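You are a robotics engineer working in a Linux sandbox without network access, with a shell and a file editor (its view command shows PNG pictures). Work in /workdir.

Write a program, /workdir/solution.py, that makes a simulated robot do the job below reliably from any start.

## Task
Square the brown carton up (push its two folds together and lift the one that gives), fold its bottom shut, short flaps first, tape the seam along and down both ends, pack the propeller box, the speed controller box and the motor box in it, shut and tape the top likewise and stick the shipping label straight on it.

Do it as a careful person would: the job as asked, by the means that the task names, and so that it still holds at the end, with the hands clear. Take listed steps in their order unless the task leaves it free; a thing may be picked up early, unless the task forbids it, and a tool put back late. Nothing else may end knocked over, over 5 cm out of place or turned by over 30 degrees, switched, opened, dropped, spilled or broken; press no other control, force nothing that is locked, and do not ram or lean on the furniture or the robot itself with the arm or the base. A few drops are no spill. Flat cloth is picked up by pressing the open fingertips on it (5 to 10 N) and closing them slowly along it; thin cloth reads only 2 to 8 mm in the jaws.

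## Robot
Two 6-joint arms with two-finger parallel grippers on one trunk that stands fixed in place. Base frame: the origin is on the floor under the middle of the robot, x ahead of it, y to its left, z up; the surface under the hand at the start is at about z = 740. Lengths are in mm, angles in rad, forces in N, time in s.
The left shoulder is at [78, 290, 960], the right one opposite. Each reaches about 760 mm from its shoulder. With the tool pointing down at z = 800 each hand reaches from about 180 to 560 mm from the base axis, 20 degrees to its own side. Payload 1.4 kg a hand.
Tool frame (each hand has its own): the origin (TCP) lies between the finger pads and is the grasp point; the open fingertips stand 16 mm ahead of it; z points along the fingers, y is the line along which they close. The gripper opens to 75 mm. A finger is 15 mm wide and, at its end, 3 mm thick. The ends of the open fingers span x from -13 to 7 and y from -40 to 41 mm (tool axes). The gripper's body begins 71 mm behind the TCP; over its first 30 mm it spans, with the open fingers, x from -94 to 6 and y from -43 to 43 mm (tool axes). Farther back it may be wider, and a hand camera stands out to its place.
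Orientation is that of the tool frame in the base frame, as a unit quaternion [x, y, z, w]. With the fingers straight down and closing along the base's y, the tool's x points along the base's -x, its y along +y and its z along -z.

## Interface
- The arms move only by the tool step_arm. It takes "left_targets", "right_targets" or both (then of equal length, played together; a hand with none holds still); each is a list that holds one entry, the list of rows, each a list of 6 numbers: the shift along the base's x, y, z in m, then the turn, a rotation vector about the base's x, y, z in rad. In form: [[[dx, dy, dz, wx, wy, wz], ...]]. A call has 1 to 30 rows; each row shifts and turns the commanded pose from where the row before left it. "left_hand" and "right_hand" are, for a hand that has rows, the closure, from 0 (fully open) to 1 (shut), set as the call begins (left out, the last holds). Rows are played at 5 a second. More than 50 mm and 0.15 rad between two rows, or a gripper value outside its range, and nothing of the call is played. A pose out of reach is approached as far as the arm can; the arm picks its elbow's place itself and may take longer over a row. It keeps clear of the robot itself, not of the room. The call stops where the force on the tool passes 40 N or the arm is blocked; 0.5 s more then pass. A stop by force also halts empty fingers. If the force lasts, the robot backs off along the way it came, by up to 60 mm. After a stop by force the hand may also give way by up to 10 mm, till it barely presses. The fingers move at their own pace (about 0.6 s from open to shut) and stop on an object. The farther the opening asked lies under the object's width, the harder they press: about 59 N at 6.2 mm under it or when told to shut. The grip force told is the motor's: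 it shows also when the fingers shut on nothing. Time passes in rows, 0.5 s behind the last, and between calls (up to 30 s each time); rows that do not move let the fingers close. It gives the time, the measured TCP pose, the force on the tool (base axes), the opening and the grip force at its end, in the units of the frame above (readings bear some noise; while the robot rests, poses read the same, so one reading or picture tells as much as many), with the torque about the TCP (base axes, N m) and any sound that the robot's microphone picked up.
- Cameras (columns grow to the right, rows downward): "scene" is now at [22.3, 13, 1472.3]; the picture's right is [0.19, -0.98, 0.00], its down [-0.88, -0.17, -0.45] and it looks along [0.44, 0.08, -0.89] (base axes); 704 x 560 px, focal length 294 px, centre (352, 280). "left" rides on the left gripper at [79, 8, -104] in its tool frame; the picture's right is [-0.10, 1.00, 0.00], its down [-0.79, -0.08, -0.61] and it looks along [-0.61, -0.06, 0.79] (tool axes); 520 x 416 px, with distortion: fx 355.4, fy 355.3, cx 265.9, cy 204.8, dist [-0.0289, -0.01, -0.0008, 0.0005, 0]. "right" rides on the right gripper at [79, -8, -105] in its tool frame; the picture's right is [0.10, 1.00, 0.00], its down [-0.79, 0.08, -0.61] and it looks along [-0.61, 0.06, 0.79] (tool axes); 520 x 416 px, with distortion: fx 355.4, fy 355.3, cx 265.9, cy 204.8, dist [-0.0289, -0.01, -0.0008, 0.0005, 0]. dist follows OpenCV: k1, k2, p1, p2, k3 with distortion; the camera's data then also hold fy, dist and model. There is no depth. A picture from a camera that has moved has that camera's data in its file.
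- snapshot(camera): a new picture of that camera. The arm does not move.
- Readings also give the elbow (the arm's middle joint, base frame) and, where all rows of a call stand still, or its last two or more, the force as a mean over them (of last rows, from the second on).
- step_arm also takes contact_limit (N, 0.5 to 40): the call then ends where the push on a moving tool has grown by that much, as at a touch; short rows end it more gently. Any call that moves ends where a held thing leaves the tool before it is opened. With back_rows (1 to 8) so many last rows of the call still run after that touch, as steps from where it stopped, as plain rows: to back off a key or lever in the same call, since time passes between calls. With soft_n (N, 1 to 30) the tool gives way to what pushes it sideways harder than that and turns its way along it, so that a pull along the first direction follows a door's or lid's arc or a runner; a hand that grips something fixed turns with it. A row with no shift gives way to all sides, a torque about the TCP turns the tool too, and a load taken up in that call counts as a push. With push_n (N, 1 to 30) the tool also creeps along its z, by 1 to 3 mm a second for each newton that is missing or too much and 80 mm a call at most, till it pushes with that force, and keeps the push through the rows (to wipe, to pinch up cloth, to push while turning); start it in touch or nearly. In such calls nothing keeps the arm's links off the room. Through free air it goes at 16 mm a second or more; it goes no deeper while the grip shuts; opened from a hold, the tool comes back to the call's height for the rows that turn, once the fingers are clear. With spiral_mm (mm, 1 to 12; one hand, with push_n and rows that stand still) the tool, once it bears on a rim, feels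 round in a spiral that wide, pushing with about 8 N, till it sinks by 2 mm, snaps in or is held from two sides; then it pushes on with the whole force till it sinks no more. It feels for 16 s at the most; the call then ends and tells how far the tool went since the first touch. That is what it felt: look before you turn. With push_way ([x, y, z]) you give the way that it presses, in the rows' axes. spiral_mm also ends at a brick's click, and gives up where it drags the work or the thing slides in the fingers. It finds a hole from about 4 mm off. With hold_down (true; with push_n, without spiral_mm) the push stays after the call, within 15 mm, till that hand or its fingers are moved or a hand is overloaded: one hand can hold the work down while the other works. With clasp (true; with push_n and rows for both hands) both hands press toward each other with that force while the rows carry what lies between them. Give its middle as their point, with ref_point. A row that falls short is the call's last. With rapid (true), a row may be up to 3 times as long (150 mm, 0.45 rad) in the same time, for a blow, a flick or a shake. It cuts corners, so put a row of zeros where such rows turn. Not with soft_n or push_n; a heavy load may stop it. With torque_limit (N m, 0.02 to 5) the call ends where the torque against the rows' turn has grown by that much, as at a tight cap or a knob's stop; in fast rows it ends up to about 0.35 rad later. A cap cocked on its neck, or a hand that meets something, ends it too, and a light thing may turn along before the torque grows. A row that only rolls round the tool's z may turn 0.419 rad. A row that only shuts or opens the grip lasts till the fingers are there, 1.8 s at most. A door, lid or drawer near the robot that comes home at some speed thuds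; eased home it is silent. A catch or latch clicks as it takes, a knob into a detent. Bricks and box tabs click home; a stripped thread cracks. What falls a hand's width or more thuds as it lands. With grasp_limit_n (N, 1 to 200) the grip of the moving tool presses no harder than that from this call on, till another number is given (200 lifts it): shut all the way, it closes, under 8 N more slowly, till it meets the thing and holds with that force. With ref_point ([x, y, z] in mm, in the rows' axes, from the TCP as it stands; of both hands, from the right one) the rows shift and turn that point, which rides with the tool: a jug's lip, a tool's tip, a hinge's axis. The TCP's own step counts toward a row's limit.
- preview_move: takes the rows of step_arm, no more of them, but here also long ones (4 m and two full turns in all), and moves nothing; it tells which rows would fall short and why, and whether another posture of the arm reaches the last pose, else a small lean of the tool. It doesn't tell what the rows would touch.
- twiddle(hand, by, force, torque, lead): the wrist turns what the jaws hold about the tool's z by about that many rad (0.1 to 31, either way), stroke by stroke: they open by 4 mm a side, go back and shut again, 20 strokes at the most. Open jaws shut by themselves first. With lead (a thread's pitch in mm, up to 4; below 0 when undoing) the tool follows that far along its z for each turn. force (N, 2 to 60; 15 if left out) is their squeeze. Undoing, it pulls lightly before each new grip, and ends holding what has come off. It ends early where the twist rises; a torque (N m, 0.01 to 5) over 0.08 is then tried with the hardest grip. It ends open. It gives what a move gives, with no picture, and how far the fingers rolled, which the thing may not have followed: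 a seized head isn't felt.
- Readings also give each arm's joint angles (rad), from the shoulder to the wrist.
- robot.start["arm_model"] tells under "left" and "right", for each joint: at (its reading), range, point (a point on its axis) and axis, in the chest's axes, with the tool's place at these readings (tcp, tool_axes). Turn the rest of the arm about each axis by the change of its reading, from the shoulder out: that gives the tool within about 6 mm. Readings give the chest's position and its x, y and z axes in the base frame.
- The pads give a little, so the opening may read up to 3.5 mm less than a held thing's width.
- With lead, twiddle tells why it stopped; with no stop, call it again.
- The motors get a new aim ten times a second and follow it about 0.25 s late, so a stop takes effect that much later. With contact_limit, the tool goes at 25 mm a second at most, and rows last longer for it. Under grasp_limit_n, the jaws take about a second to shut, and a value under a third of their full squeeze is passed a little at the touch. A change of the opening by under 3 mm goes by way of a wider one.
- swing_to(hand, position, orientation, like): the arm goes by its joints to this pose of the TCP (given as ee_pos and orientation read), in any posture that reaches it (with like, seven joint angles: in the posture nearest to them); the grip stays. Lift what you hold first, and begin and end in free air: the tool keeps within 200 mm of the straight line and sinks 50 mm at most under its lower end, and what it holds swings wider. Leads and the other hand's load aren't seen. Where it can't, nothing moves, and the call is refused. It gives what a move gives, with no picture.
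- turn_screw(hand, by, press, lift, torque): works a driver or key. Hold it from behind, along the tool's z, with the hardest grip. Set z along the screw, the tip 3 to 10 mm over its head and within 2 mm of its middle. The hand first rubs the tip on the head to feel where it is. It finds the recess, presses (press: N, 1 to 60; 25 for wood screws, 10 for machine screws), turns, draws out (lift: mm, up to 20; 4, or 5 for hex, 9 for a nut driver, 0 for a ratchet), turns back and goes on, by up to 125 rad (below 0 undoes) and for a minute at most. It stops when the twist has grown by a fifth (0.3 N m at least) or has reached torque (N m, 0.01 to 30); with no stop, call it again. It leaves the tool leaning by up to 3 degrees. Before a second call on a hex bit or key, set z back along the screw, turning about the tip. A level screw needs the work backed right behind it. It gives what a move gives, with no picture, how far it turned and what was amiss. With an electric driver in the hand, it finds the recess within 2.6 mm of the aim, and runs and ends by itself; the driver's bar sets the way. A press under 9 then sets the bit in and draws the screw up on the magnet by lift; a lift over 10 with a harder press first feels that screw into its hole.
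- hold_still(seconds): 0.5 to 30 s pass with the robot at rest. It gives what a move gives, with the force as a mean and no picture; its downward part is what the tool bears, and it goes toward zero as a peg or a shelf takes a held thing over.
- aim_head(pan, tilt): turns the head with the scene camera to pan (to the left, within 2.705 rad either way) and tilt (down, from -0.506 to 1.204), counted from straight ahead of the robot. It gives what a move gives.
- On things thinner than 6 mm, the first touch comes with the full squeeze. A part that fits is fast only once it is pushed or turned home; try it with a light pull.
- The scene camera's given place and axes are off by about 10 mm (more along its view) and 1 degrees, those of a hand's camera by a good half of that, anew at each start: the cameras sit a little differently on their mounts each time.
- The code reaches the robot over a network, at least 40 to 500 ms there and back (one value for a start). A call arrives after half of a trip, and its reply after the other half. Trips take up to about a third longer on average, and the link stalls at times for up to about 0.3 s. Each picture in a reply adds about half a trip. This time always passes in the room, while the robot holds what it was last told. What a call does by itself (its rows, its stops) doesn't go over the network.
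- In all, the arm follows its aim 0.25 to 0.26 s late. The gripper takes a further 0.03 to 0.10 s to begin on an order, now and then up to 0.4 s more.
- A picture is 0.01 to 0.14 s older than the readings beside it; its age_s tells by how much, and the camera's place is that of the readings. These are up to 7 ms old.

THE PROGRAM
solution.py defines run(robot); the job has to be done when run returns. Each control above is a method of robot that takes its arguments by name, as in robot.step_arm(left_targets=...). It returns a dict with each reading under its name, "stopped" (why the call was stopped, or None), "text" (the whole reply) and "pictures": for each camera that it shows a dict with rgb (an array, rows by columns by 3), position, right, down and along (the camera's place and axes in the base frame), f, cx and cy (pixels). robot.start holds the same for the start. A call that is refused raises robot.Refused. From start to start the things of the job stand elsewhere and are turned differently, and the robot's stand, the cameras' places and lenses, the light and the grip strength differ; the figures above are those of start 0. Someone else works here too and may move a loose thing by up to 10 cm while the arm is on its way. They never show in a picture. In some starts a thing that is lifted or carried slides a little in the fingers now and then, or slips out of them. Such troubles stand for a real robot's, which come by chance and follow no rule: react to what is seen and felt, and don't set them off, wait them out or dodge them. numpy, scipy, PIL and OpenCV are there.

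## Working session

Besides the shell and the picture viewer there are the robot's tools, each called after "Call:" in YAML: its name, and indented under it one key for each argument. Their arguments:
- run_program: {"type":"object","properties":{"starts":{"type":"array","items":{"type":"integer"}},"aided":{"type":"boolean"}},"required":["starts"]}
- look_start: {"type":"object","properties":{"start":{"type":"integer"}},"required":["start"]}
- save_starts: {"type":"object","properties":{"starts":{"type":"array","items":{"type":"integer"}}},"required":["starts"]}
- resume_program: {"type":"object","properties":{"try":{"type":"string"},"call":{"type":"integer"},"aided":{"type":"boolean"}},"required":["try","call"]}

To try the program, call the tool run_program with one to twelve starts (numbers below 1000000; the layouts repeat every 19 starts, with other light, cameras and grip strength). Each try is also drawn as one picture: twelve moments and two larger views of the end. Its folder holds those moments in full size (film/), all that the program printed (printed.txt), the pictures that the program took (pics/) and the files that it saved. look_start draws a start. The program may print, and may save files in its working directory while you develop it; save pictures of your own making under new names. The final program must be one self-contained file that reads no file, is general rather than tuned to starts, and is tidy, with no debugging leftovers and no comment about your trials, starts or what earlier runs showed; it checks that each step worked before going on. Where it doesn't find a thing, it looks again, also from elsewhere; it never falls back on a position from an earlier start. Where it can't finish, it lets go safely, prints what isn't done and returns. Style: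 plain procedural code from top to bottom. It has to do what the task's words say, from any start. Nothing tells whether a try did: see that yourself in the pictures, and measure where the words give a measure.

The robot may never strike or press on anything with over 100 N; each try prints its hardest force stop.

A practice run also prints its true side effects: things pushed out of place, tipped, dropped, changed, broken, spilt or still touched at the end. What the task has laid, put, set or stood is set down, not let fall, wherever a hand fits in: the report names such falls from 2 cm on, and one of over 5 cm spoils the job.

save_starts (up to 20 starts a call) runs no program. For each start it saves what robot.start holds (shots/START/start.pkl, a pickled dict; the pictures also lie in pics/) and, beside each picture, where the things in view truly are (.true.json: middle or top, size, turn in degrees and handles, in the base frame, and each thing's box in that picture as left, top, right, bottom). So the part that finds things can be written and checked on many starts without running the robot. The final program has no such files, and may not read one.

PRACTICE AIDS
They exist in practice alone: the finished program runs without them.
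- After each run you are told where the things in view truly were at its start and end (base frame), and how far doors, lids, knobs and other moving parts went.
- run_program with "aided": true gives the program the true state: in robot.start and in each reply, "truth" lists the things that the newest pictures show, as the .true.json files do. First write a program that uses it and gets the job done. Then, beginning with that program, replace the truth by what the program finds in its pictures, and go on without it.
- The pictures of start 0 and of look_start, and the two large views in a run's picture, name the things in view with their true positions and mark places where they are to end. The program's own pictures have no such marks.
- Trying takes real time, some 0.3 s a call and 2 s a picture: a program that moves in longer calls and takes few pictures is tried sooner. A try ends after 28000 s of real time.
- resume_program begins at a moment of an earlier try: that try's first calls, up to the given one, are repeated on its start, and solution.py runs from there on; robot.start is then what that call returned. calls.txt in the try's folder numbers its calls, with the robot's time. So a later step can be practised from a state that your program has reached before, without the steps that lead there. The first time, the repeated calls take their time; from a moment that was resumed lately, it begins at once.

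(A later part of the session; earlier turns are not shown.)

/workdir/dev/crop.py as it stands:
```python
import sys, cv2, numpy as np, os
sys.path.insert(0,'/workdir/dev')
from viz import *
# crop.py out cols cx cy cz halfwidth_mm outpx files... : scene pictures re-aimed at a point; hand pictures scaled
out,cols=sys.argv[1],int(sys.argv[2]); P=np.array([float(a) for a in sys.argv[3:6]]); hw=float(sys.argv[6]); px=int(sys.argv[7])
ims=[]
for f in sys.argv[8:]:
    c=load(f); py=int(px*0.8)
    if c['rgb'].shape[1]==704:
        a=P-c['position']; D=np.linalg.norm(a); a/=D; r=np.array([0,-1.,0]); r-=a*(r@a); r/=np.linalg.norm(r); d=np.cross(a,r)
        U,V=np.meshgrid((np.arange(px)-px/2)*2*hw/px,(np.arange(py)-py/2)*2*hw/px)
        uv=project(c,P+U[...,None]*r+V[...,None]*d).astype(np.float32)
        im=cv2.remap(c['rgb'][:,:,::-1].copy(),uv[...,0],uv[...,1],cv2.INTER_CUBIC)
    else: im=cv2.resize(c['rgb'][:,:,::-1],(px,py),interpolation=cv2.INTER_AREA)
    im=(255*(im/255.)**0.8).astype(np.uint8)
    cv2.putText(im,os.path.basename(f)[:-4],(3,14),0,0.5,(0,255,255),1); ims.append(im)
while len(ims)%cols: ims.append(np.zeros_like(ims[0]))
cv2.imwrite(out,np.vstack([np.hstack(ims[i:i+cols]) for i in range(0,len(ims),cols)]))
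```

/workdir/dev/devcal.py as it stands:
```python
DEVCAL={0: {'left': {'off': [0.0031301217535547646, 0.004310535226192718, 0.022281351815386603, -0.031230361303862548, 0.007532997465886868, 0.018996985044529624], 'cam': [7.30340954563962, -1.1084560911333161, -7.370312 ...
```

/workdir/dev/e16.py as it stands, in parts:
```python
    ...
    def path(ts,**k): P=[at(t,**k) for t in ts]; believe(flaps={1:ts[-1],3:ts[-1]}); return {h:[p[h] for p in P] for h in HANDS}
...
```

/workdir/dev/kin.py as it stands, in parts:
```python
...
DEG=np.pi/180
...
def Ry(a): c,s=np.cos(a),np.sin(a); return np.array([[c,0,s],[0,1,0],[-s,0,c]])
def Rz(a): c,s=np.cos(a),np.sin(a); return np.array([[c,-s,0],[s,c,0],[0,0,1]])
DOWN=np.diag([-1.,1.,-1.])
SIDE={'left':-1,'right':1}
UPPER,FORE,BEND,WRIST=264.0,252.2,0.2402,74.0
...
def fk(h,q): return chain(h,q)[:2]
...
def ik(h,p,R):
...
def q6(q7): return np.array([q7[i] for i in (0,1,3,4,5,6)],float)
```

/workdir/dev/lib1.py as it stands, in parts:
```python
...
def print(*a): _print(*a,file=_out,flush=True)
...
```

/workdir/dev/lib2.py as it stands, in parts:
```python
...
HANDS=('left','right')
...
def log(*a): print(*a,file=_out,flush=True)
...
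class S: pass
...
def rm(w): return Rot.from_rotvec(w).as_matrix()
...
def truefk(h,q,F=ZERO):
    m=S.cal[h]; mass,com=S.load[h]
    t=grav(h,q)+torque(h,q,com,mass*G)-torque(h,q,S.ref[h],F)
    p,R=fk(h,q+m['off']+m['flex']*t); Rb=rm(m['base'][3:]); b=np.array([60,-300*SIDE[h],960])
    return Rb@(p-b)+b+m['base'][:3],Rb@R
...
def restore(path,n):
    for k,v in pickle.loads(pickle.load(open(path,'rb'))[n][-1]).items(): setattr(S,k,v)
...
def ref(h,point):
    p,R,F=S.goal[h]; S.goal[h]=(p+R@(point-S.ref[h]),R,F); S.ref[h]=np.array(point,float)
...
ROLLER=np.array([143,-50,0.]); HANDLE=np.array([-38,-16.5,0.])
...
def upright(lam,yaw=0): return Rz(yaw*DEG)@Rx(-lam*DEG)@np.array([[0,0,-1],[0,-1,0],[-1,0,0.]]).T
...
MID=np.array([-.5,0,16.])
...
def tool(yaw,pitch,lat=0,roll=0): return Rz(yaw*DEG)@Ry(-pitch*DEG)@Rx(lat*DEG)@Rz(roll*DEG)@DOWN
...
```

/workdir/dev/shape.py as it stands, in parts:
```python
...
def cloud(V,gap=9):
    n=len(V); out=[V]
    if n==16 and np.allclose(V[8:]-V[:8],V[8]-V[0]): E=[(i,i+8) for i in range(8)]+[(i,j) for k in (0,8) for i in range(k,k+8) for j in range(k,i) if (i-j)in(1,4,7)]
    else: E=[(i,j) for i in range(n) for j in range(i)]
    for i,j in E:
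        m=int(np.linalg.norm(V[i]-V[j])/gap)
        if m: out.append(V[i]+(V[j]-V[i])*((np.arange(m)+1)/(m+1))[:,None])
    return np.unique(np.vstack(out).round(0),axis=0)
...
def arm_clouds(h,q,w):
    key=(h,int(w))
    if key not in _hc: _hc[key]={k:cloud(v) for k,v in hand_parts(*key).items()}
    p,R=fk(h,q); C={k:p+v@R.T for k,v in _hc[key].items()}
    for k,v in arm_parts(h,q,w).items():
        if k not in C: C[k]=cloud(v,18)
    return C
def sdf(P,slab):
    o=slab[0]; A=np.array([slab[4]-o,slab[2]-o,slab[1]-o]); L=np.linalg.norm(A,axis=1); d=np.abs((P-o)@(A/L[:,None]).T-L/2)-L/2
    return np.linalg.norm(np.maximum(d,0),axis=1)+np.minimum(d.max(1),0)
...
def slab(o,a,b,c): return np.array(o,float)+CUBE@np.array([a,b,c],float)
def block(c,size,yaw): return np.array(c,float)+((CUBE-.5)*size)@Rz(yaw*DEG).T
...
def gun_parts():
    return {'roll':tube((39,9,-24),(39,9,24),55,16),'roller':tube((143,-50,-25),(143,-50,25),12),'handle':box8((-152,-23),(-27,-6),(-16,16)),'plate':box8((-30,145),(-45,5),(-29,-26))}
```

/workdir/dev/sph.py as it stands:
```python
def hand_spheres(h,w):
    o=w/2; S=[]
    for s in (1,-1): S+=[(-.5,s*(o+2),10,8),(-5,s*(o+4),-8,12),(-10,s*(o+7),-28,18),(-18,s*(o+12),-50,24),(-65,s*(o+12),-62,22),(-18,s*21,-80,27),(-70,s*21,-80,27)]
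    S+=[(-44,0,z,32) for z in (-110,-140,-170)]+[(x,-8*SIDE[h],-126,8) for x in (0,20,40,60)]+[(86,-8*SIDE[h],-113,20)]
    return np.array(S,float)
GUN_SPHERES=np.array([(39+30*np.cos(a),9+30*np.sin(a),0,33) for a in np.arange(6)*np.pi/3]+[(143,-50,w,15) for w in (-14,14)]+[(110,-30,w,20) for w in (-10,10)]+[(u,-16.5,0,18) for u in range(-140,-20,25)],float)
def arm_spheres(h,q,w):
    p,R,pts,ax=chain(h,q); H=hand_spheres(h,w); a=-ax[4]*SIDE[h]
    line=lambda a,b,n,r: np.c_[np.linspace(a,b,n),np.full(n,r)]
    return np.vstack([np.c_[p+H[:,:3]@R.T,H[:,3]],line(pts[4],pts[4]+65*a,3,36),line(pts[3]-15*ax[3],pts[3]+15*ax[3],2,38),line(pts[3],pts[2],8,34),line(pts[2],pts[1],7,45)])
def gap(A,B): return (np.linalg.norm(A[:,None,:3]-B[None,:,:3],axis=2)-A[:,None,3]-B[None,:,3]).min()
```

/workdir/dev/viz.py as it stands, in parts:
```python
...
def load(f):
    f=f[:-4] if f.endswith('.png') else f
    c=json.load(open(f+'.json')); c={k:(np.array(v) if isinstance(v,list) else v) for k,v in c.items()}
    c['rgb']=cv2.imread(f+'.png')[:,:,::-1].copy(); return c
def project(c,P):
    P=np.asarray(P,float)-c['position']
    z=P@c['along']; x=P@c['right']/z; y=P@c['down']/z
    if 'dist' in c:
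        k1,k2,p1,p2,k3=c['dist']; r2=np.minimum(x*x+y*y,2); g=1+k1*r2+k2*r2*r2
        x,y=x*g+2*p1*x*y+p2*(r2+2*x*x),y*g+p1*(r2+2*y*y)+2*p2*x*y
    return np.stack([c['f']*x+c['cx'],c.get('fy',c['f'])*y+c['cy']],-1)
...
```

```bash
cd /workdir/runs/037_start0 && cat out.txt | cut -c1-120 | grep -v "C:" && python3 ../../dev/crop.py /tmp/a.png 3 465 -80 910 190 500 a1.png a2.png a4.png a5.png a6.png b50.png; tail -12 calls.txt | tr '\n' ';'
```

```text
  1   304  r [ 501. -215.  859.] e [-0.1  0.4  1.7] [ 0.2 -0.3  1.2] push [ 1.7  1.3 -1.7] w22 
      HEARD rip
  2   306  r [ 501. -214.  859.] e [1.9 0.9 2. ] [ 0.4 -0.4  0.8] push [-0.7  5.9 -1.2] w22 
      at s -116.7 w 2.1 z -48.0
      HEARD rip
  3   309  r [ 501. -214.  903.] e [-0.3  1.  -4.5] [0.5 0.5 0.7] push [-1.   5.8 -0.6] w22 
      at s -116.0 w -0.1 z -10.5
  4   313  r [ 495. -194.  921.] e [ 1.6 -4.1  0.2] [-0.6 -0.2  0.7] push [ 2.6  2.1 -2.4] w22 
      at s -100.4 w 0.4 z 12.2
      at s -96.7 w -1.3 z 9.0
      HEARD rip
  6   317  r [ 494. -191.  918.] e [ 2.7 -2.5  1.5] [-0.4 -0.6  0.6] push [ 1.3  2.3 -8.8] w22 
      at s -95.6 w 1.6 z 10.6
      HEARD rip
  8   321  r [ 486. -166.  918.] e [-4.1  3.3  1.1] [0.5 0.5 1.4] push [  3.1   2.8 -10.5] w22 
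      at s -62.2 w -3.3 z 10.1
      HEARD rip
  9   323  r [ 478. -137.  918.] e [-1.4  1.2  1.7] [0.2 0.1 1. ] push [ 1.6  2.3 -9.1] w22 
      at s -35.0 w -1.3 z 10.7
 11   327  l [457. -46. 915.] e [ 3.1 -7.5  1.6] [-1.9 -0.3 -0.3] push [-0.8  1.3 -0.5] w34 
 12   329  l [457. -46. 940.] e [ -6.2  -2.2 -10.7] [-0.1  2.8 -0.2] push [0.4 0.4 0.6] w34 
 14   332  l [ 457.  -11. 1005.] e [-0.8 -0.1 -7. ] [ 0.1  1.1 -0.4] push [ 0.1 -0.3  0.2] w34 
 15   338  l [505. -18. 949.] e [-3.3 -0.2 -2.9] [ 0.1 -0.1  1. ] push [-4.5  3.8  1. ] w0 
 16   340  l [505. -18. 910.] e [ 0.3 -1.1  9. ] [-0.5 -1.7  1.1] push [-3.8  3.1  0.1] w0 
 17   343  l [505. -18. 909.] e [-0.2 -0.9  4.7] [-0.2 -0.8  1.2] push [ -2.7   2.3 -13.7] w0 
      HEARD rip
 19   346  r [ 470. -108.  918.] e [-1.8  3.9  0.9] [0.8 0.7 0.8] push [ 0.7  1.8 -8. ] w22 
      at s -2.3 w -1.0 z 9.9
      HEARD rip, rip
 20   350  r [459. -70. 918.] e [0.  3.1 0.6] [0.3 0.4 0.7] push [-1.2  0.7 -5.8] w22 
      at s 36.4 w 0.5 z 9.7
      HEARD rip
 21   352  r [448. -31. 918.] e [0.8 2.5 1.4] [0.4 0.4 0.9] push [-2.7  0.4 -4.4] w22 
      at s 75.7 w 1.1 z 10.4
      HEARD rip, snap
 22   355  r [441.  -6. 918.] e [-21.6  14.8 -29.3] [-0.2  5.3  3.4] push [-0.6 -1.  -0.6] w22 
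      at s 119.7 w -17.0 z -20.3
 24   360  r [435.  16. 899.] e [  6.  -10.1  23.4] [ 2.7 -0.8 -3.9] push [-3.1  1.9  2.1] w22 
      at s 110.7 w 3.0 z 13.4
      at s 109.7 w 3.0 z 14.0
      at s 110.0 w 3.3 z 14.2
 28   365  r [423.  29. 842.] e [ 10.9 -76.   83.8] [-9.1  0.5 -5.1] push [-3.3  4.6  2.2] w22 
      at s 62.2 w -17.8 z 16.6
 30   367  r [423.  29. 832.] e [ 10.3 -78.4  93.5] [-9.8  0.7 -5. ] push [-2.2  5.2  2.4] w22 
      at s 60.1 w -19.0 z 16.3
 32   369  r [423.  29. 817.] e [ 10.3 -78.4 108.5] [-9.8  0.7 -5. ] push [-0.9  5.8  2. ] w22 
      at s 60.1 w -19.0 z 16.3
 34   370  r [423.  29. 802.] e [ 10.  -78.9 122.2] [-10.    0.8  -5. ] push [0.4 6.4 1.8] w22 
      at s 59.7 w -19.4 z 14.9
172 359.6 s step_arm;173 360.7 s step_arm;174 361.9 s step_arm;175 363.1 s step_arm;176 364.8 s step_arm;177 365.3 s snapshot;178 366.7 s step_arm;179 367.1 s snapshot;180 368.6 s step_arm;181 369.0 s snapshot;182 370.4 s step_arm;183 370.9 s snapshot;
```

View /tmp/a.png

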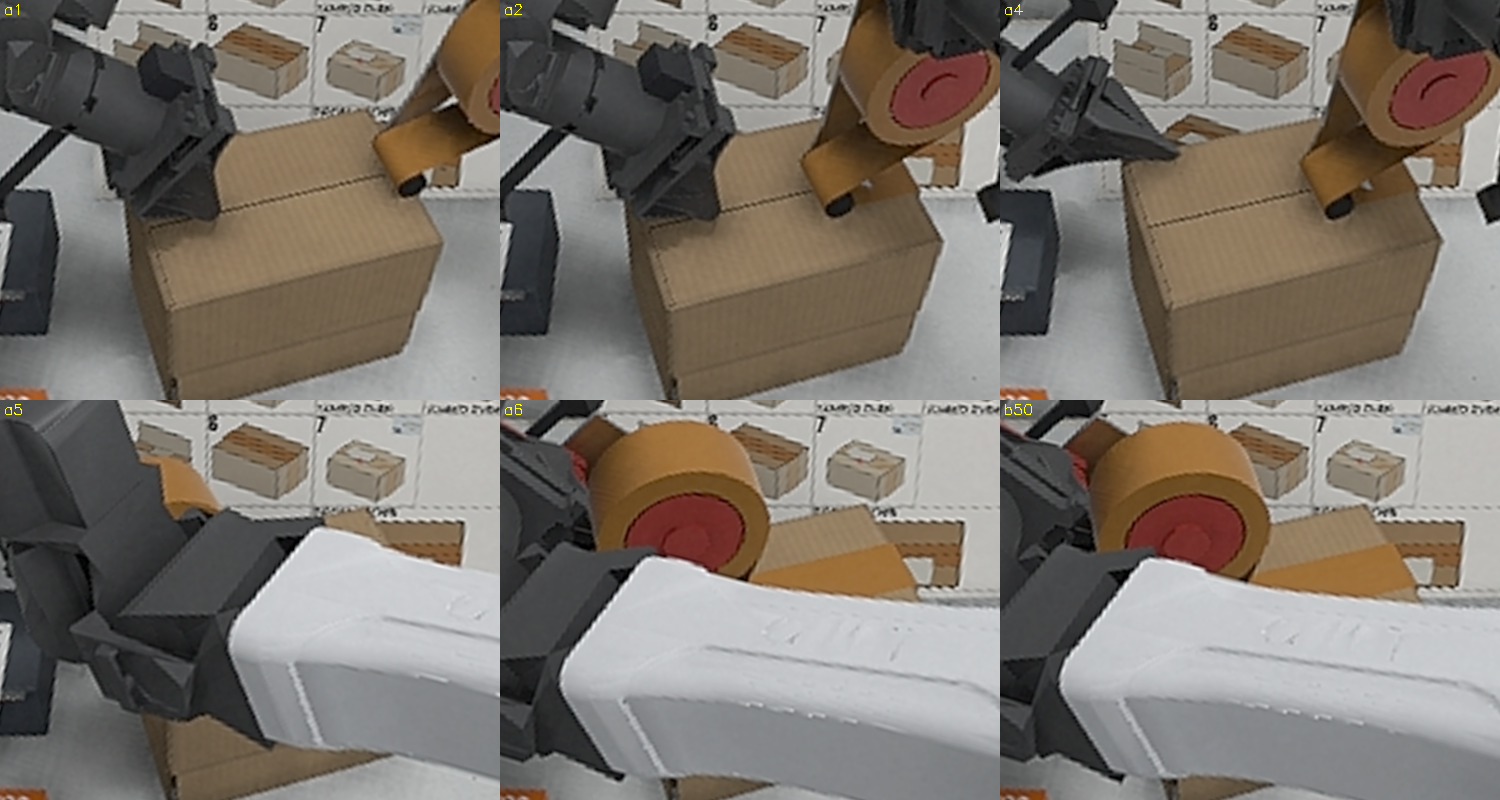

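```bash
cd /workdir/runs/037_start0 && ls film && cat > /tmp/s2.py <<'E'
import os; os.chdir('/tmp/dry')
for f in ('kin','devcal','shape','lib2','sph'): exec(open('/workdir/dev/%s.py'%f).read())
from scipy.spatial import cKDTree
Lg=pickle.load(open('/workdir/runs/037_start0/log.pkl','rb'))
S.cal={h:{k:np.array(v) for k,v in DEVCAL[0][h].items()} for h in HANDS}
for n in (22,24,26,28,34):
    restore('/workdir/runs/037_start0/log.pkl',n); r=Lg[n][2]; C={}
    for h in HANDS:
        q=q6(r[h+'_joint angles']); p0,R0=fk(h,q); p1,R1=truefk(h,q); C[h]={k:(v-p0)@R0@R1.T+p1 for k,v in arm_clouds(h,q,r[h+'_width']).items()}
        if h=='right': Gm=R1@S.Rg.T; o=p1+R1@S.ref[h]-Gm@ROLLER; C[h].update({k:o+cloud(v,10)@Gm.T for k,v in gun_parts().items()})
    d=sorted((round(cKDTree(a).query(b)[0].min()),ka,kb) for ka,a in C['left'].items() for kb,b in C['right'].items()); print(n,d[:4],((q6(r['right_joint angles'])-S.qc['right'])/DEG))
E
python3 /tmp/s2.py; python3 -c "
import cv2
a=cv2.imread('film.png'); cv2.imwrite('/tmp/a.png',a[600:])"
```

```text
00_301s.png
01_301s.png
02_317s.png
03_318s.png
04_324s.png
05_330s.png
06_356s.png
07_365s.png
08_367s.png
09_369s.png
10_371s.png
11_371s.png
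22 [(30, 'cam', 'roll'), (32, 'rail', 'plate'), (33, 'cam', 'plate'), (36, 'rail', 'roll')] [-0.2  0.3 -0.2  1.3 -3.6  3.2]
24 [(24, 'rail', 'plate'), (33, 'cam', 'plate'), (33, 'fin+1', 'plate'), (33, 'root+1', 'plate')] [-1.7 -1.4 -2.5  7.4  0.3  4.6]
26 [(24, 'rail', 'plate'), (33, 'cam', 'plate'), (33, 'fin+1', 'plate'), (33, 'root+1', 'plate')] [-3.1 -4.8 -6.5 13.9 -1.1  1.9]
28 [(39, 'cam', 'plate'), (39, 'fore', 'rail'), (44, 'cam', 'roll'), (45, 'fore', 'root+1')] [-2.4 -6.2 -9.  14.2 -5.7  1.6]
34 [(38, 'fore', 'rail'), (39, 'cam', 'plate'), (44, 'cam', 'roll'), (44, 'fore', 'root+1')] [ -2.5 -11.1 -12.8  24.6  -5.9   1.5]
```

View /tmp/a.png

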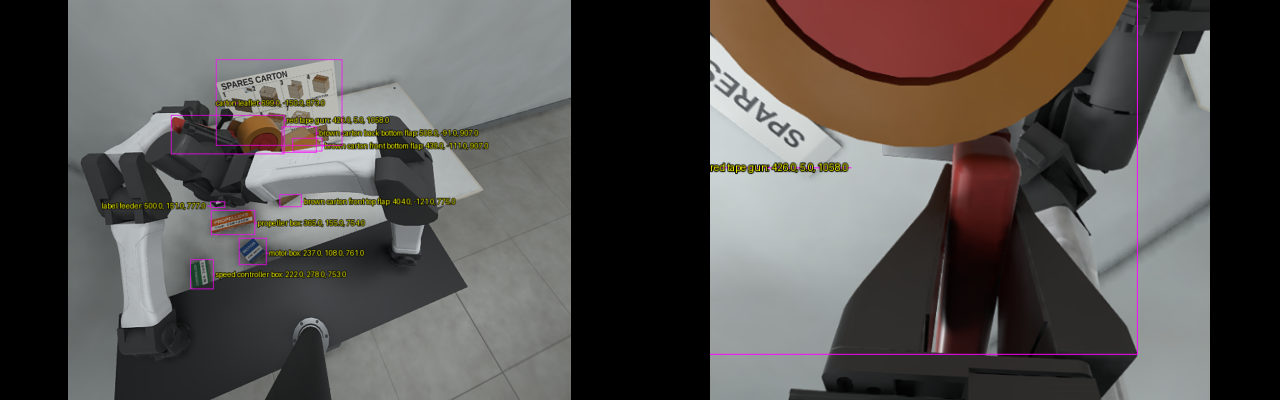

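```bash
cd /workdir/runs/037_start0 && python3 -c "
import pickle,re
L=pickle.load(open('log.pkl','rb'))
for i in (22,24,25,28,34):
    t=L[i][2]['text']; print(i,[l for l in t.split('\n') if not re.match('(left_|chest|head|time|right_(ee|ori|mom|wid|grip|elb))',l)]); print()
print(L[34][2].keys())
"; cd ..; python3 -c "
import pickle,glob,re,collections
c=collections.Counter()
for f in sorted(glob.glob('*/log.pkl')):
    for i,e in enumerate(pickle.load(open(f,'rb'))):
        t=e[2].get('text','') if len(e)>2 and isinstance(e[2],dict) else ''
        for l in t.split('\n'):
            if not re.match('(left_|right_|chest|head|time|stops so|(left|right) joints allow)',l): c[re.sub('[-0-9.]+','N',l)[:200]]+=1
for k,v in c.items(): print(v,k)
"
```

```text
22 ['right_ft_force: [-1.5, 1.1, -1.0]', 'right_mean force: [-1.33, -1.31, -1.02]', 'right_joint angles: [0.967, 0.147, 0.0, 1.819, -0.077, 2.218, -0.131]', "right joints allow a turn about the tool's z of: [2.269, -1.745]", 'heard: rip, snap', 'stops so far: 1']

24 ['right_ft_force: [-0.8, -9.0, -1.3]', 'right_joint angles: [1.091, 0.323, 0.0, 1.621, -0.154, 2.539, -0.37]', 'right hand out of reach, approached as far as the arm can: row 14 (row 14: the arm would meet the other arm; short by 3.0 mm and 0.0 rad)', "right joints allow a turn about the tool's z of: [2.443, 0.0]", 'the left forearm leant on something, up to 6 N', 'stops so far: 1']

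25 ['right_ft_force: [-0.3, -9.7, -0.7]', 'right_joint angles: [1.091, 0.323, 0.0, 1.621, -0.155, 2.541, -0.374]', 'right hand out of reach, approached as far as the arm can: row 1 (row 1: the arm would meet the other arm; short by 20.0 mm and 0.017 rad)', "right joints allow a turn about the tool's z of: [2.443, 0.0]", 'the left forearm leant on something, up to 5 N', 'stops so far: 1']

28 ['right_ft_force: [-0.6, 0.7, -1.0]', 'right_joint angles: [1.084, 0.33, 0.0, 1.63, -0.049, 2.592, -0.478]', 'right hand out of reach, approached as far as the arm can: row 4 (row 4: the arm would meet the other arm; short by 6.0 mm and 0.035 rad)', "right joints allow a turn about the tool's z of: [2.618, 0.0]", 'the left forearm leant on something, up to 6 N', 'stops so far: 1']

34 ['right_ft_force: [0.2, 1.4, -1.5]', 'right_joint angles: [1.084, 0.332, 0.0, 1.634, -0.044, 2.592, -0.483]', 'right hand out of reach, approached as far as the arm can: row 1 (row 1: the arm would meet the other arm; short by 5.0 mm and 0.0 rad)', "right joints allow a turn about the tool's z of: [2.618, 0.0]", 'stops so far: 1']

dict_keys(['stopped', 'text', 'time', 'left_ee_pos', 'left_orientation', 'left_ft_force', 'left_moment', 'left_width', 'left_gripper_force', 'left_joint angles', 'left_elbow', 'right_ee_pos', 'right_orientation', 'right_ft_force', 'right_moment', 'right_width', 'right_gripper_force', 'right_joint angles', 'right_elbow', 'right hand out of reach, approached as far as the arm can', "right joints allow a turn about the tool's z of", 'chest position', 'chest axes', 'head pan, tilt', 'stops so far', 'truth'])
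37 
589 taken
2 stopped in row N (left hand): the force on the tool passed its limit at N N (the readings are from after the stop); the commanded pose is now the measured one
2 stopped in row N (right hand): the force on the tool passed its limit at N N (the readings are from after the stop); the commanded pose is now the measured one
3 stopped in row N (right hand): the arm was blocked (hand on something outside); the commanded pose is now the measured one
2 right hand out of reach, approached as far as the arm can: row N (row N: the arm would meet the robot's body; short by N mm and N rad)
2 right hand out of reach, approached as far as the arm can: row N (row N: joint N at its end (N is at the shoulder); short by N mm and N rad)
2 stopped in row N (left hand): the arm was blocked (hand on something outside); the commanded pose is now the measured one
2 stopped in row N (right hand): the arm was blocked; the commanded pose is now the measured one
13 right hand out of reach, approached as far as the arm can: row N (row N: the arm would meet the other arm; short by N mm and N rad)
9 the left forearm leant on something, up to N N
1 stopped in row N (left hand): the arm was blocked; the commanded pose is now the measured one
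17 heard: rip
2 heard: snap
1 heard: snap, rip, rip
1 heard: rip, rip
1 heard: rip, snap
```

```bash
cd /workdir
python3 - <<'E'
s=open('dev/sph.py').read()
s=s.replace("line(pts[3],pts[2],8,34)","line(pts[3],knee,8,38),line(pts[2]-25*ax[2],pts[2]+25*ax[2],2,42)").replace("    line=lambda","    d=(pts[3]-pts[2])/FORE; knee=pts[2]+60*(d*np.sin(BEND)+np.cross(d,ax[2])*np.cos(BEND))\n    line=lambda")
open('dev/sph.py','w').write(s)
E
cat > /tmp/s2.py <<'E'
import os,sys; os.chdir('/tmp/dry'); sys.path.insert(0,'/workdir/dev')
from viz import load,project
for f in ('kin','devcal','shape','lib2','sph'): exec(open('/workdir/dev/%s.py'%f).read())
S.cal={h:{k:np.array(v) for k,v in DEVCAL[0][h].items()} for h in HANDS}; ims=[]
for run,n,name in (('037',17,'a4'),('037',34,'b50')):
    Lg=pickle.load(open('/workdir/runs/%s_start0/log.pkl'%run,'rb')); restore('/workdir/runs/%s_start0/log.pkl'%run,n); r=Lg[n][2]
    c=load('/workdir/runs/%s_start0/%s.png'%(run,name)); im=cv2.resize(c['rgb'][:,:,::-1],None,fx=2,fy=2,interpolation=cv2.INTER_CUBIC); im=(255*(im/255.)**.6).astype(np.uint8); M=np.zeros(im.shape[:2],np.uint8)
    for h in HANDS:
        q=q6(r[h+'_joint angles']); A=arm_spheres(h,q+S.cal[h]['off'],r[h+'_width']); b=np.array([60,-300*SIDE[h],960]); A[:,:3]=(A[:,:3]-b)@rm(S.cal[h]['base'][3:]).T+b+S.cal[h]['base'][:3]
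        for a in A:
            d=np.random.randn(300,3); d/=np.linalg.norm(d,axis=1)[:,None]; uv=project(c,a[:3]+a[3]*d)*2; cv2.fillConvexPoly(M,cv2.convexHull(uv.astype(np.int32)),255)
    cv2.drawContours(im,cv2.findContours(M,cv2.RETR_LIST,cv2.CHAIN_APPROX_NONE)[0],-1,(0,255,0),1); ims.append(im[130:780,:1408])
cv2.imwrite('/tmp/a.png',np.vstack(ims))
E
python3 /tmp/s2.py
```

```text
(no output)
```

View /tmp/a.png

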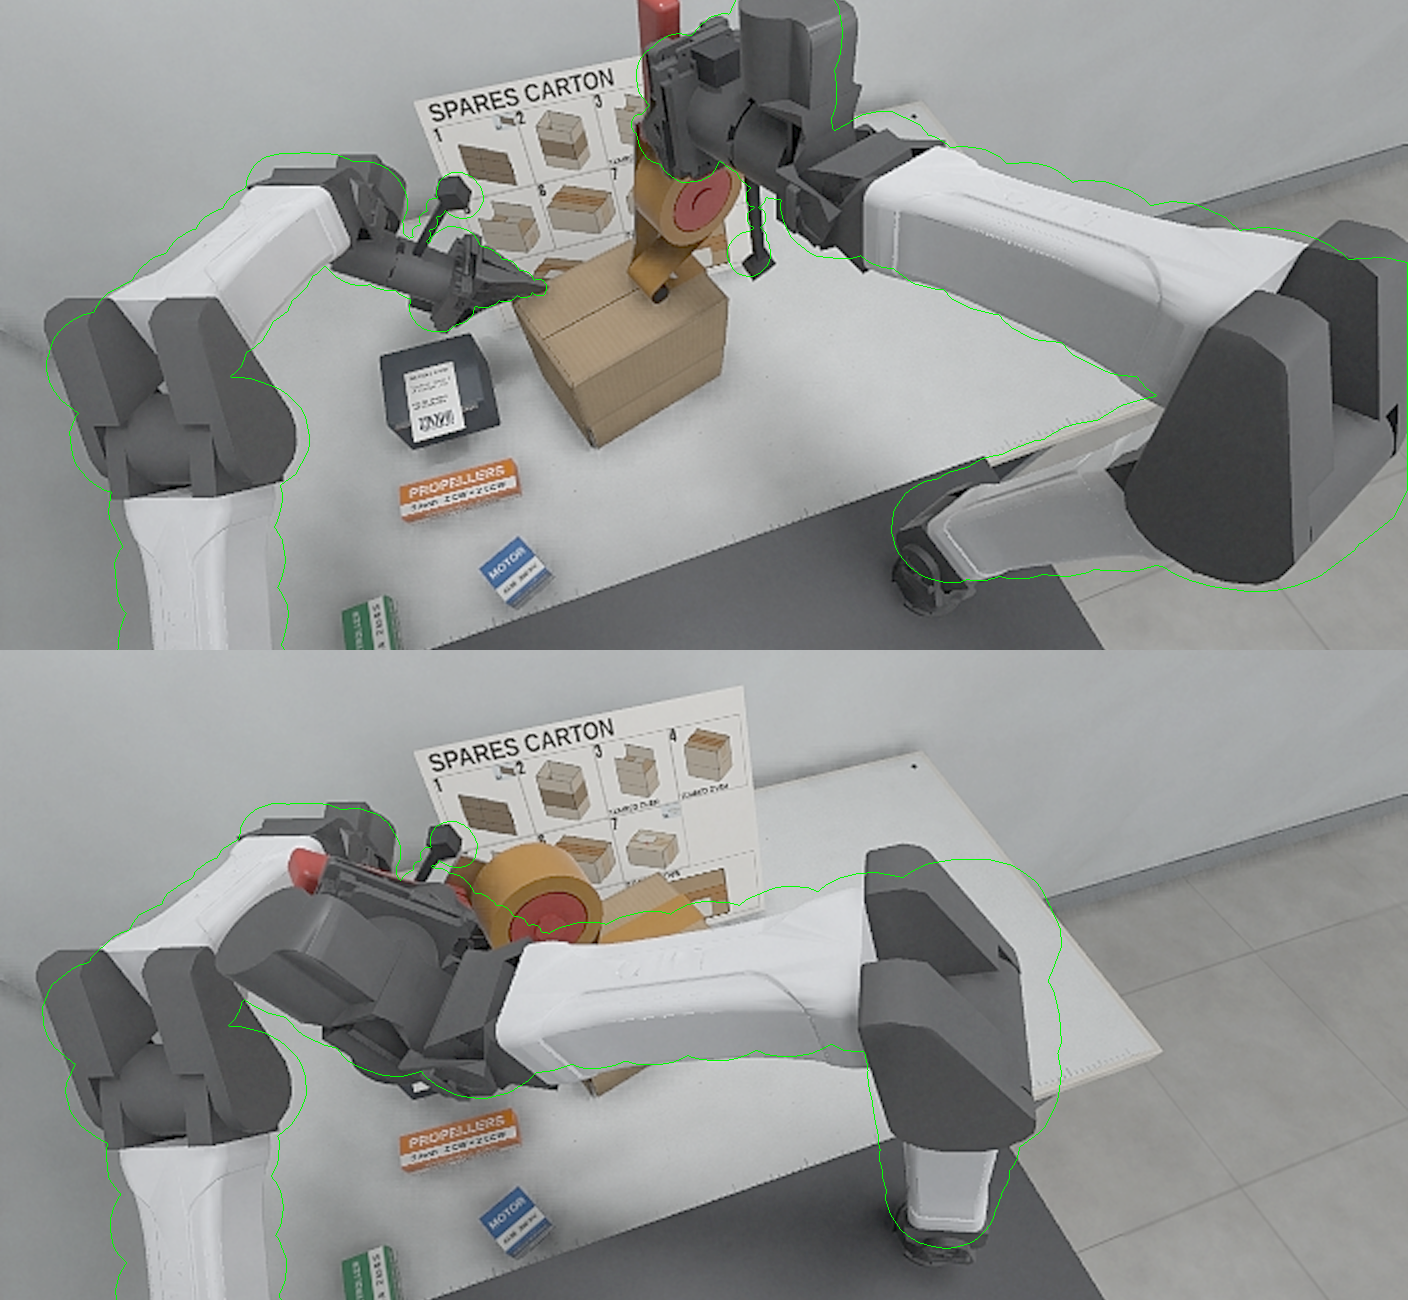

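```bash
cd /workdir && sed -i 's/line(pts\[3\],knee,8,38)/line(pts[3],knee,8,40),line(knee-22*ax[2],knee+22*ax[2],2,32)/; s/line(pts\[2\],pts\[1\],7,45)/line(pts[2],pts[1],7,42)/' dev/sph.py && cat > /tmp/s1.py <<'E'
import os; os.chdir('/tmp/dry')
for f in ('kin','devcal','shape','lib2','sph'): exec(open('/workdir/dev/%s.py'%f).read())
import itertools,sys
PLATE=block([43,0,885],[226,806,20],0); LEAF=slab([603,-460,740],[193,0,265],[0,620,0],[-.8,0,.6])
def clr(A,s): return (sdf(A[:,:3],s)-A[:,3]).min()
def gunpath(c,yaw,top,kap,pts):
    Rg=Ry(-kap*DEG)@Rz(np.pi)@DOWN; L=Rz(yaw*DEG)[:,1]; out=[]; mg=9
    for s,z,l in pts:
        Gm=upright(l,yaw); o=np.r_[c,top+z]+s*L-Gm@ROLLER; q,m=ik('right',o+Gm@HANDLE,Gm@Rg); mg=min(mg,m)
        out+=[arm_spheres('right',q,22)[:-5],np.c_[o+GUN_SPHERES[:,:3]@Gm.T,GUN_SPHERES[:,3]]]
    return np.vstack(out),mg
P0=[(-130,-50,-10),(-120,10,-10),(-60,10,0)]; P1=[(-60,10,0),(0,10,5),(50,10,10),(90,10,20),(125,14,35),(125,-5,55),(120,-50,55)]
for top in (909,841):
 for kap in (-15,10):
  print('top',top,'kap',kap)
  for c in ((400,-100),(450,-100),(500,-100),(400,-200),(450,-200),(500,-200),(450,-280)):
    row=[]
    for yaw in (35,45,55):
        A0,m0=gunpath(c,yaw,top,kap,P0); A,m=gunpath(c,yaw,top,kap,P1); Q=Rz(yaw*DEG); best=(-99,)
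        box=block((*c,top-60),(147,217,120),yaw)
        if min(m,m0)>0:
          for s,az,lam,roll in itertools.product((-40,10,60),range(-180,-119,20),(35,50,60),(0,90,180)):
            R=tool(yaw+az,lam,0,roll); p=np.r_[c,top+4]+Q@[60,s,0]-R@MID; q,mg=ik('left',p,R)
            if mg<.08: continue
            B=arm_spheres('left',q,0)
            if clr(B[B[:,3]>15],box)<-6: continue
            best=max(best,(round(gap(A,B[14:])),round(gap(A,B)),s,az,lam,roll))
        row.append('y%d m%.1f pl%d lf%d %s'%(yaw,min(m0,m),clr(A,PLATE),clr(A0,LEAF),str(best).replace(' ','')))
    print(c,' | '.join(row))
E
python3 /tmp/s1.py
```

```text
top 909 kap -15
(400, -100) y35 m-0.0 pl42 lf138 (-99,) | y45 m-0.1 pl43 lf113 (-99,) | y55 m-0.1 pl43 lf93 (-99,)
(450, -100) y35 m0.1 pl43 lf98 (13,6,60,-120,60,0) | y45 m-0.0 pl43 lf73 (-99,) | y55 m-0.1 pl43 lf53 (-99,)
(500, -100) y35 m0.1 pl46 lf58 (10,6,60,-120,60,0) | y45 m0.0 pl44 lf33 (37,6,60,-120,60,0) | y55 m-0.1 pl43 lf13 (-99,)
(400, -200) y35 m-0.2 pl42 lf138 (-99,) | y45 m-0.2 pl43 lf113 (-99,) | y55 m-0.2 pl43 lf93 (-99,)
(450, -200) y35 m-0.1 pl43 lf98 (-99,) | y45 m-0.2 pl43 lf73 (-99,) | y55 m-0.2 pl43 lf53 (-99,)
(500, -200) y35 m-0.1 pl45 lf58 (-99,) | y45 m-0.1 pl43 lf33 (-99,) | y55 m-0.2 pl42 lf13 (-99,)
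(450, -280) y35 m-0.2 pl43 lf98 (-99,) | y45 m-0.2 pl43 lf73 (-99,) | y55 m-0.4 pl36 lf53 (-99,)
top 909 kap 10
(400, -100) y35 m0.5 pl51 lf138 (22,22,60,-140,60,0) | y45 m0.6 pl47 lf113 (62,24,60,-140,60,0) | y55 m0.4 pl46 lf93 (87,28,60,-160,60,90)
(450, -100) y35 m0.7 pl83 lf98 (13,6,60,-120,60,0) | y45 m0.6 pl74 lf73 (54,24,60,-140,60,0) | y55 m0.4 pl70 lf53 (79,28,60,-160,60,90)
(500, -100) y35 m0.7 pl106 lf58 (10,6,60,-120,60,0) | y45 m0.6 pl101 lf33 (37,6,60,-120,60,0) | y55 m0.4 pl89 lf13 (68,29,60,-160,60,180)
(400, -200) y35 m0.4 pl51 lf138 (47,24,60,-140,60,0) | y45 m0.2 pl47 lf113 (73,29,60,-160,60,0) | y55 m0.1 pl46 lf93 (87,28,60,-160,60,90)
(450, -200) y35 m0.5 pl83 lf98 (39,6,60,-120,60,0) | y45 m0.2 pl74 lf73 (62,24,60,-140,60,0) | y55 m0.1 pl70 lf53 (87,28,60,-160,60,90)
(500, -200) y35 m0.5 pl105 lf58 (20,6,60,-120,60,0) | y45 m0.3 pl101 lf33 (60,24,60,-140,60,0) | y55 m0.1 pl89 lf13 (62,25,10,-140,60,0)
(450, -280) y35 m0.2 pl83 lf98 (40,6,60,-120,60,0) | y45 m0.0 pl74 lf73 (62,24,60,-140,60,0) | y55 m-0.0 pl70 lf53 (-99,)
top 841 kap -15
(400, -100) y35 m-0.3 pl-25 lf97 (-99,) | y45 m-0.5 pl-24 lf73 (-99,) | y55 m-0.7 pl-24 lf52 (-99,)
(450, -100) y35 m-0.2 pl-24 lf57 (-99,) | y45 m-0.4 pl-24 lf33 (-99,) | y55 m-0.6 pl-24 lf12 (-99,)
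(500, -100) y35 m-0.2 pl-17 lf17 (-99,) | y45 m-0.3 pl-22 lf-6 (-99,) | y55 m-0.5 pl-24 lf-27 (-99,)
(400, -200) y35 m-0.7 pl-25 lf97 (-99,) | y45 m-1.0 pl-24 lf73 (-99,) | y55 m-1.8 pl-39 lf52 (-99,)
(450, -200) y35 m-0.6 pl-24 lf57 (-99,) | y45 m-0.9 pl-24 lf33 (-99,) | y55 m-1.4 pl-24 lf12 (-99,)
(500, -200) y35 m-0.4 pl-21 lf17 (-99,) | y45 m-0.7 pl-24 lf-6 (-99,) | y55 m-1.0 pl-25 lf-27 (-99,)
(450, -280) y35 m-1.0 pl-24 lf57 (-99,) | y45 m-1.6 pl-24 lf33 (-99,) | y55 m-2.8 pl-43 lf12 (-99,)
top 841 kap 10
(400, -100) y35 m0.5 pl6 lf97 (41,24,60,-140,60,0) | y45 m0.3 pl0 lf73 (62,24,60,-140,60,0) | y55 m0.2 pl-4 lf52 (90,31,-40,-160,60,90)
(450, -100) y35 m0.5 pl32 lf57 (31,24,60,-140,60,0) | y45 m0.3 pl19 lf33 (62,24,60,-140,60,0) | y55 m0.2 pl5 lf12 (87,28,60,-160,60,90)
(500, -100) y35 m0.5 pl39 lf17 (7,6,60,-120,60,0) | y45 m0.3 pl34 lf-6 (52,24,60,-140,60,0) | y55 m0.2 pl32 lf-27 (75,29,60,-160,60,0)
(400, -200) y35 m0.3 pl6 lf97 (62,24,60,-140,60,0) | y45 m0.1 pl0 lf73 (87,28,60,-160,60,90) | y55 m-0.1 pl-4 lf52 (-99,)
(450, -200) y35 m0.2 pl32 lf57 (41,24,60,-140,60,0) | y45 m0.1 pl19 lf33 (69,29,60,-160,60,180) | y55 m-0.1 pl5 lf12 (-99,)
(500, -200) y35 m0.3 pl37 lf17 (33,6,60,-120,60,0) | y45 m0.1 pl34 lf-6 (62,24,60,-140,60,0) | y55 m-0.0 pl32 lf-27 (-99,)
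(450, -280) y35 m0.1 pl32 lf57 (40,6,60,-120,60,0) | y45 m-0.1 pl19 lf33 (-99,) | y55 m-0.3 pl5 lf12 (-99,)
```

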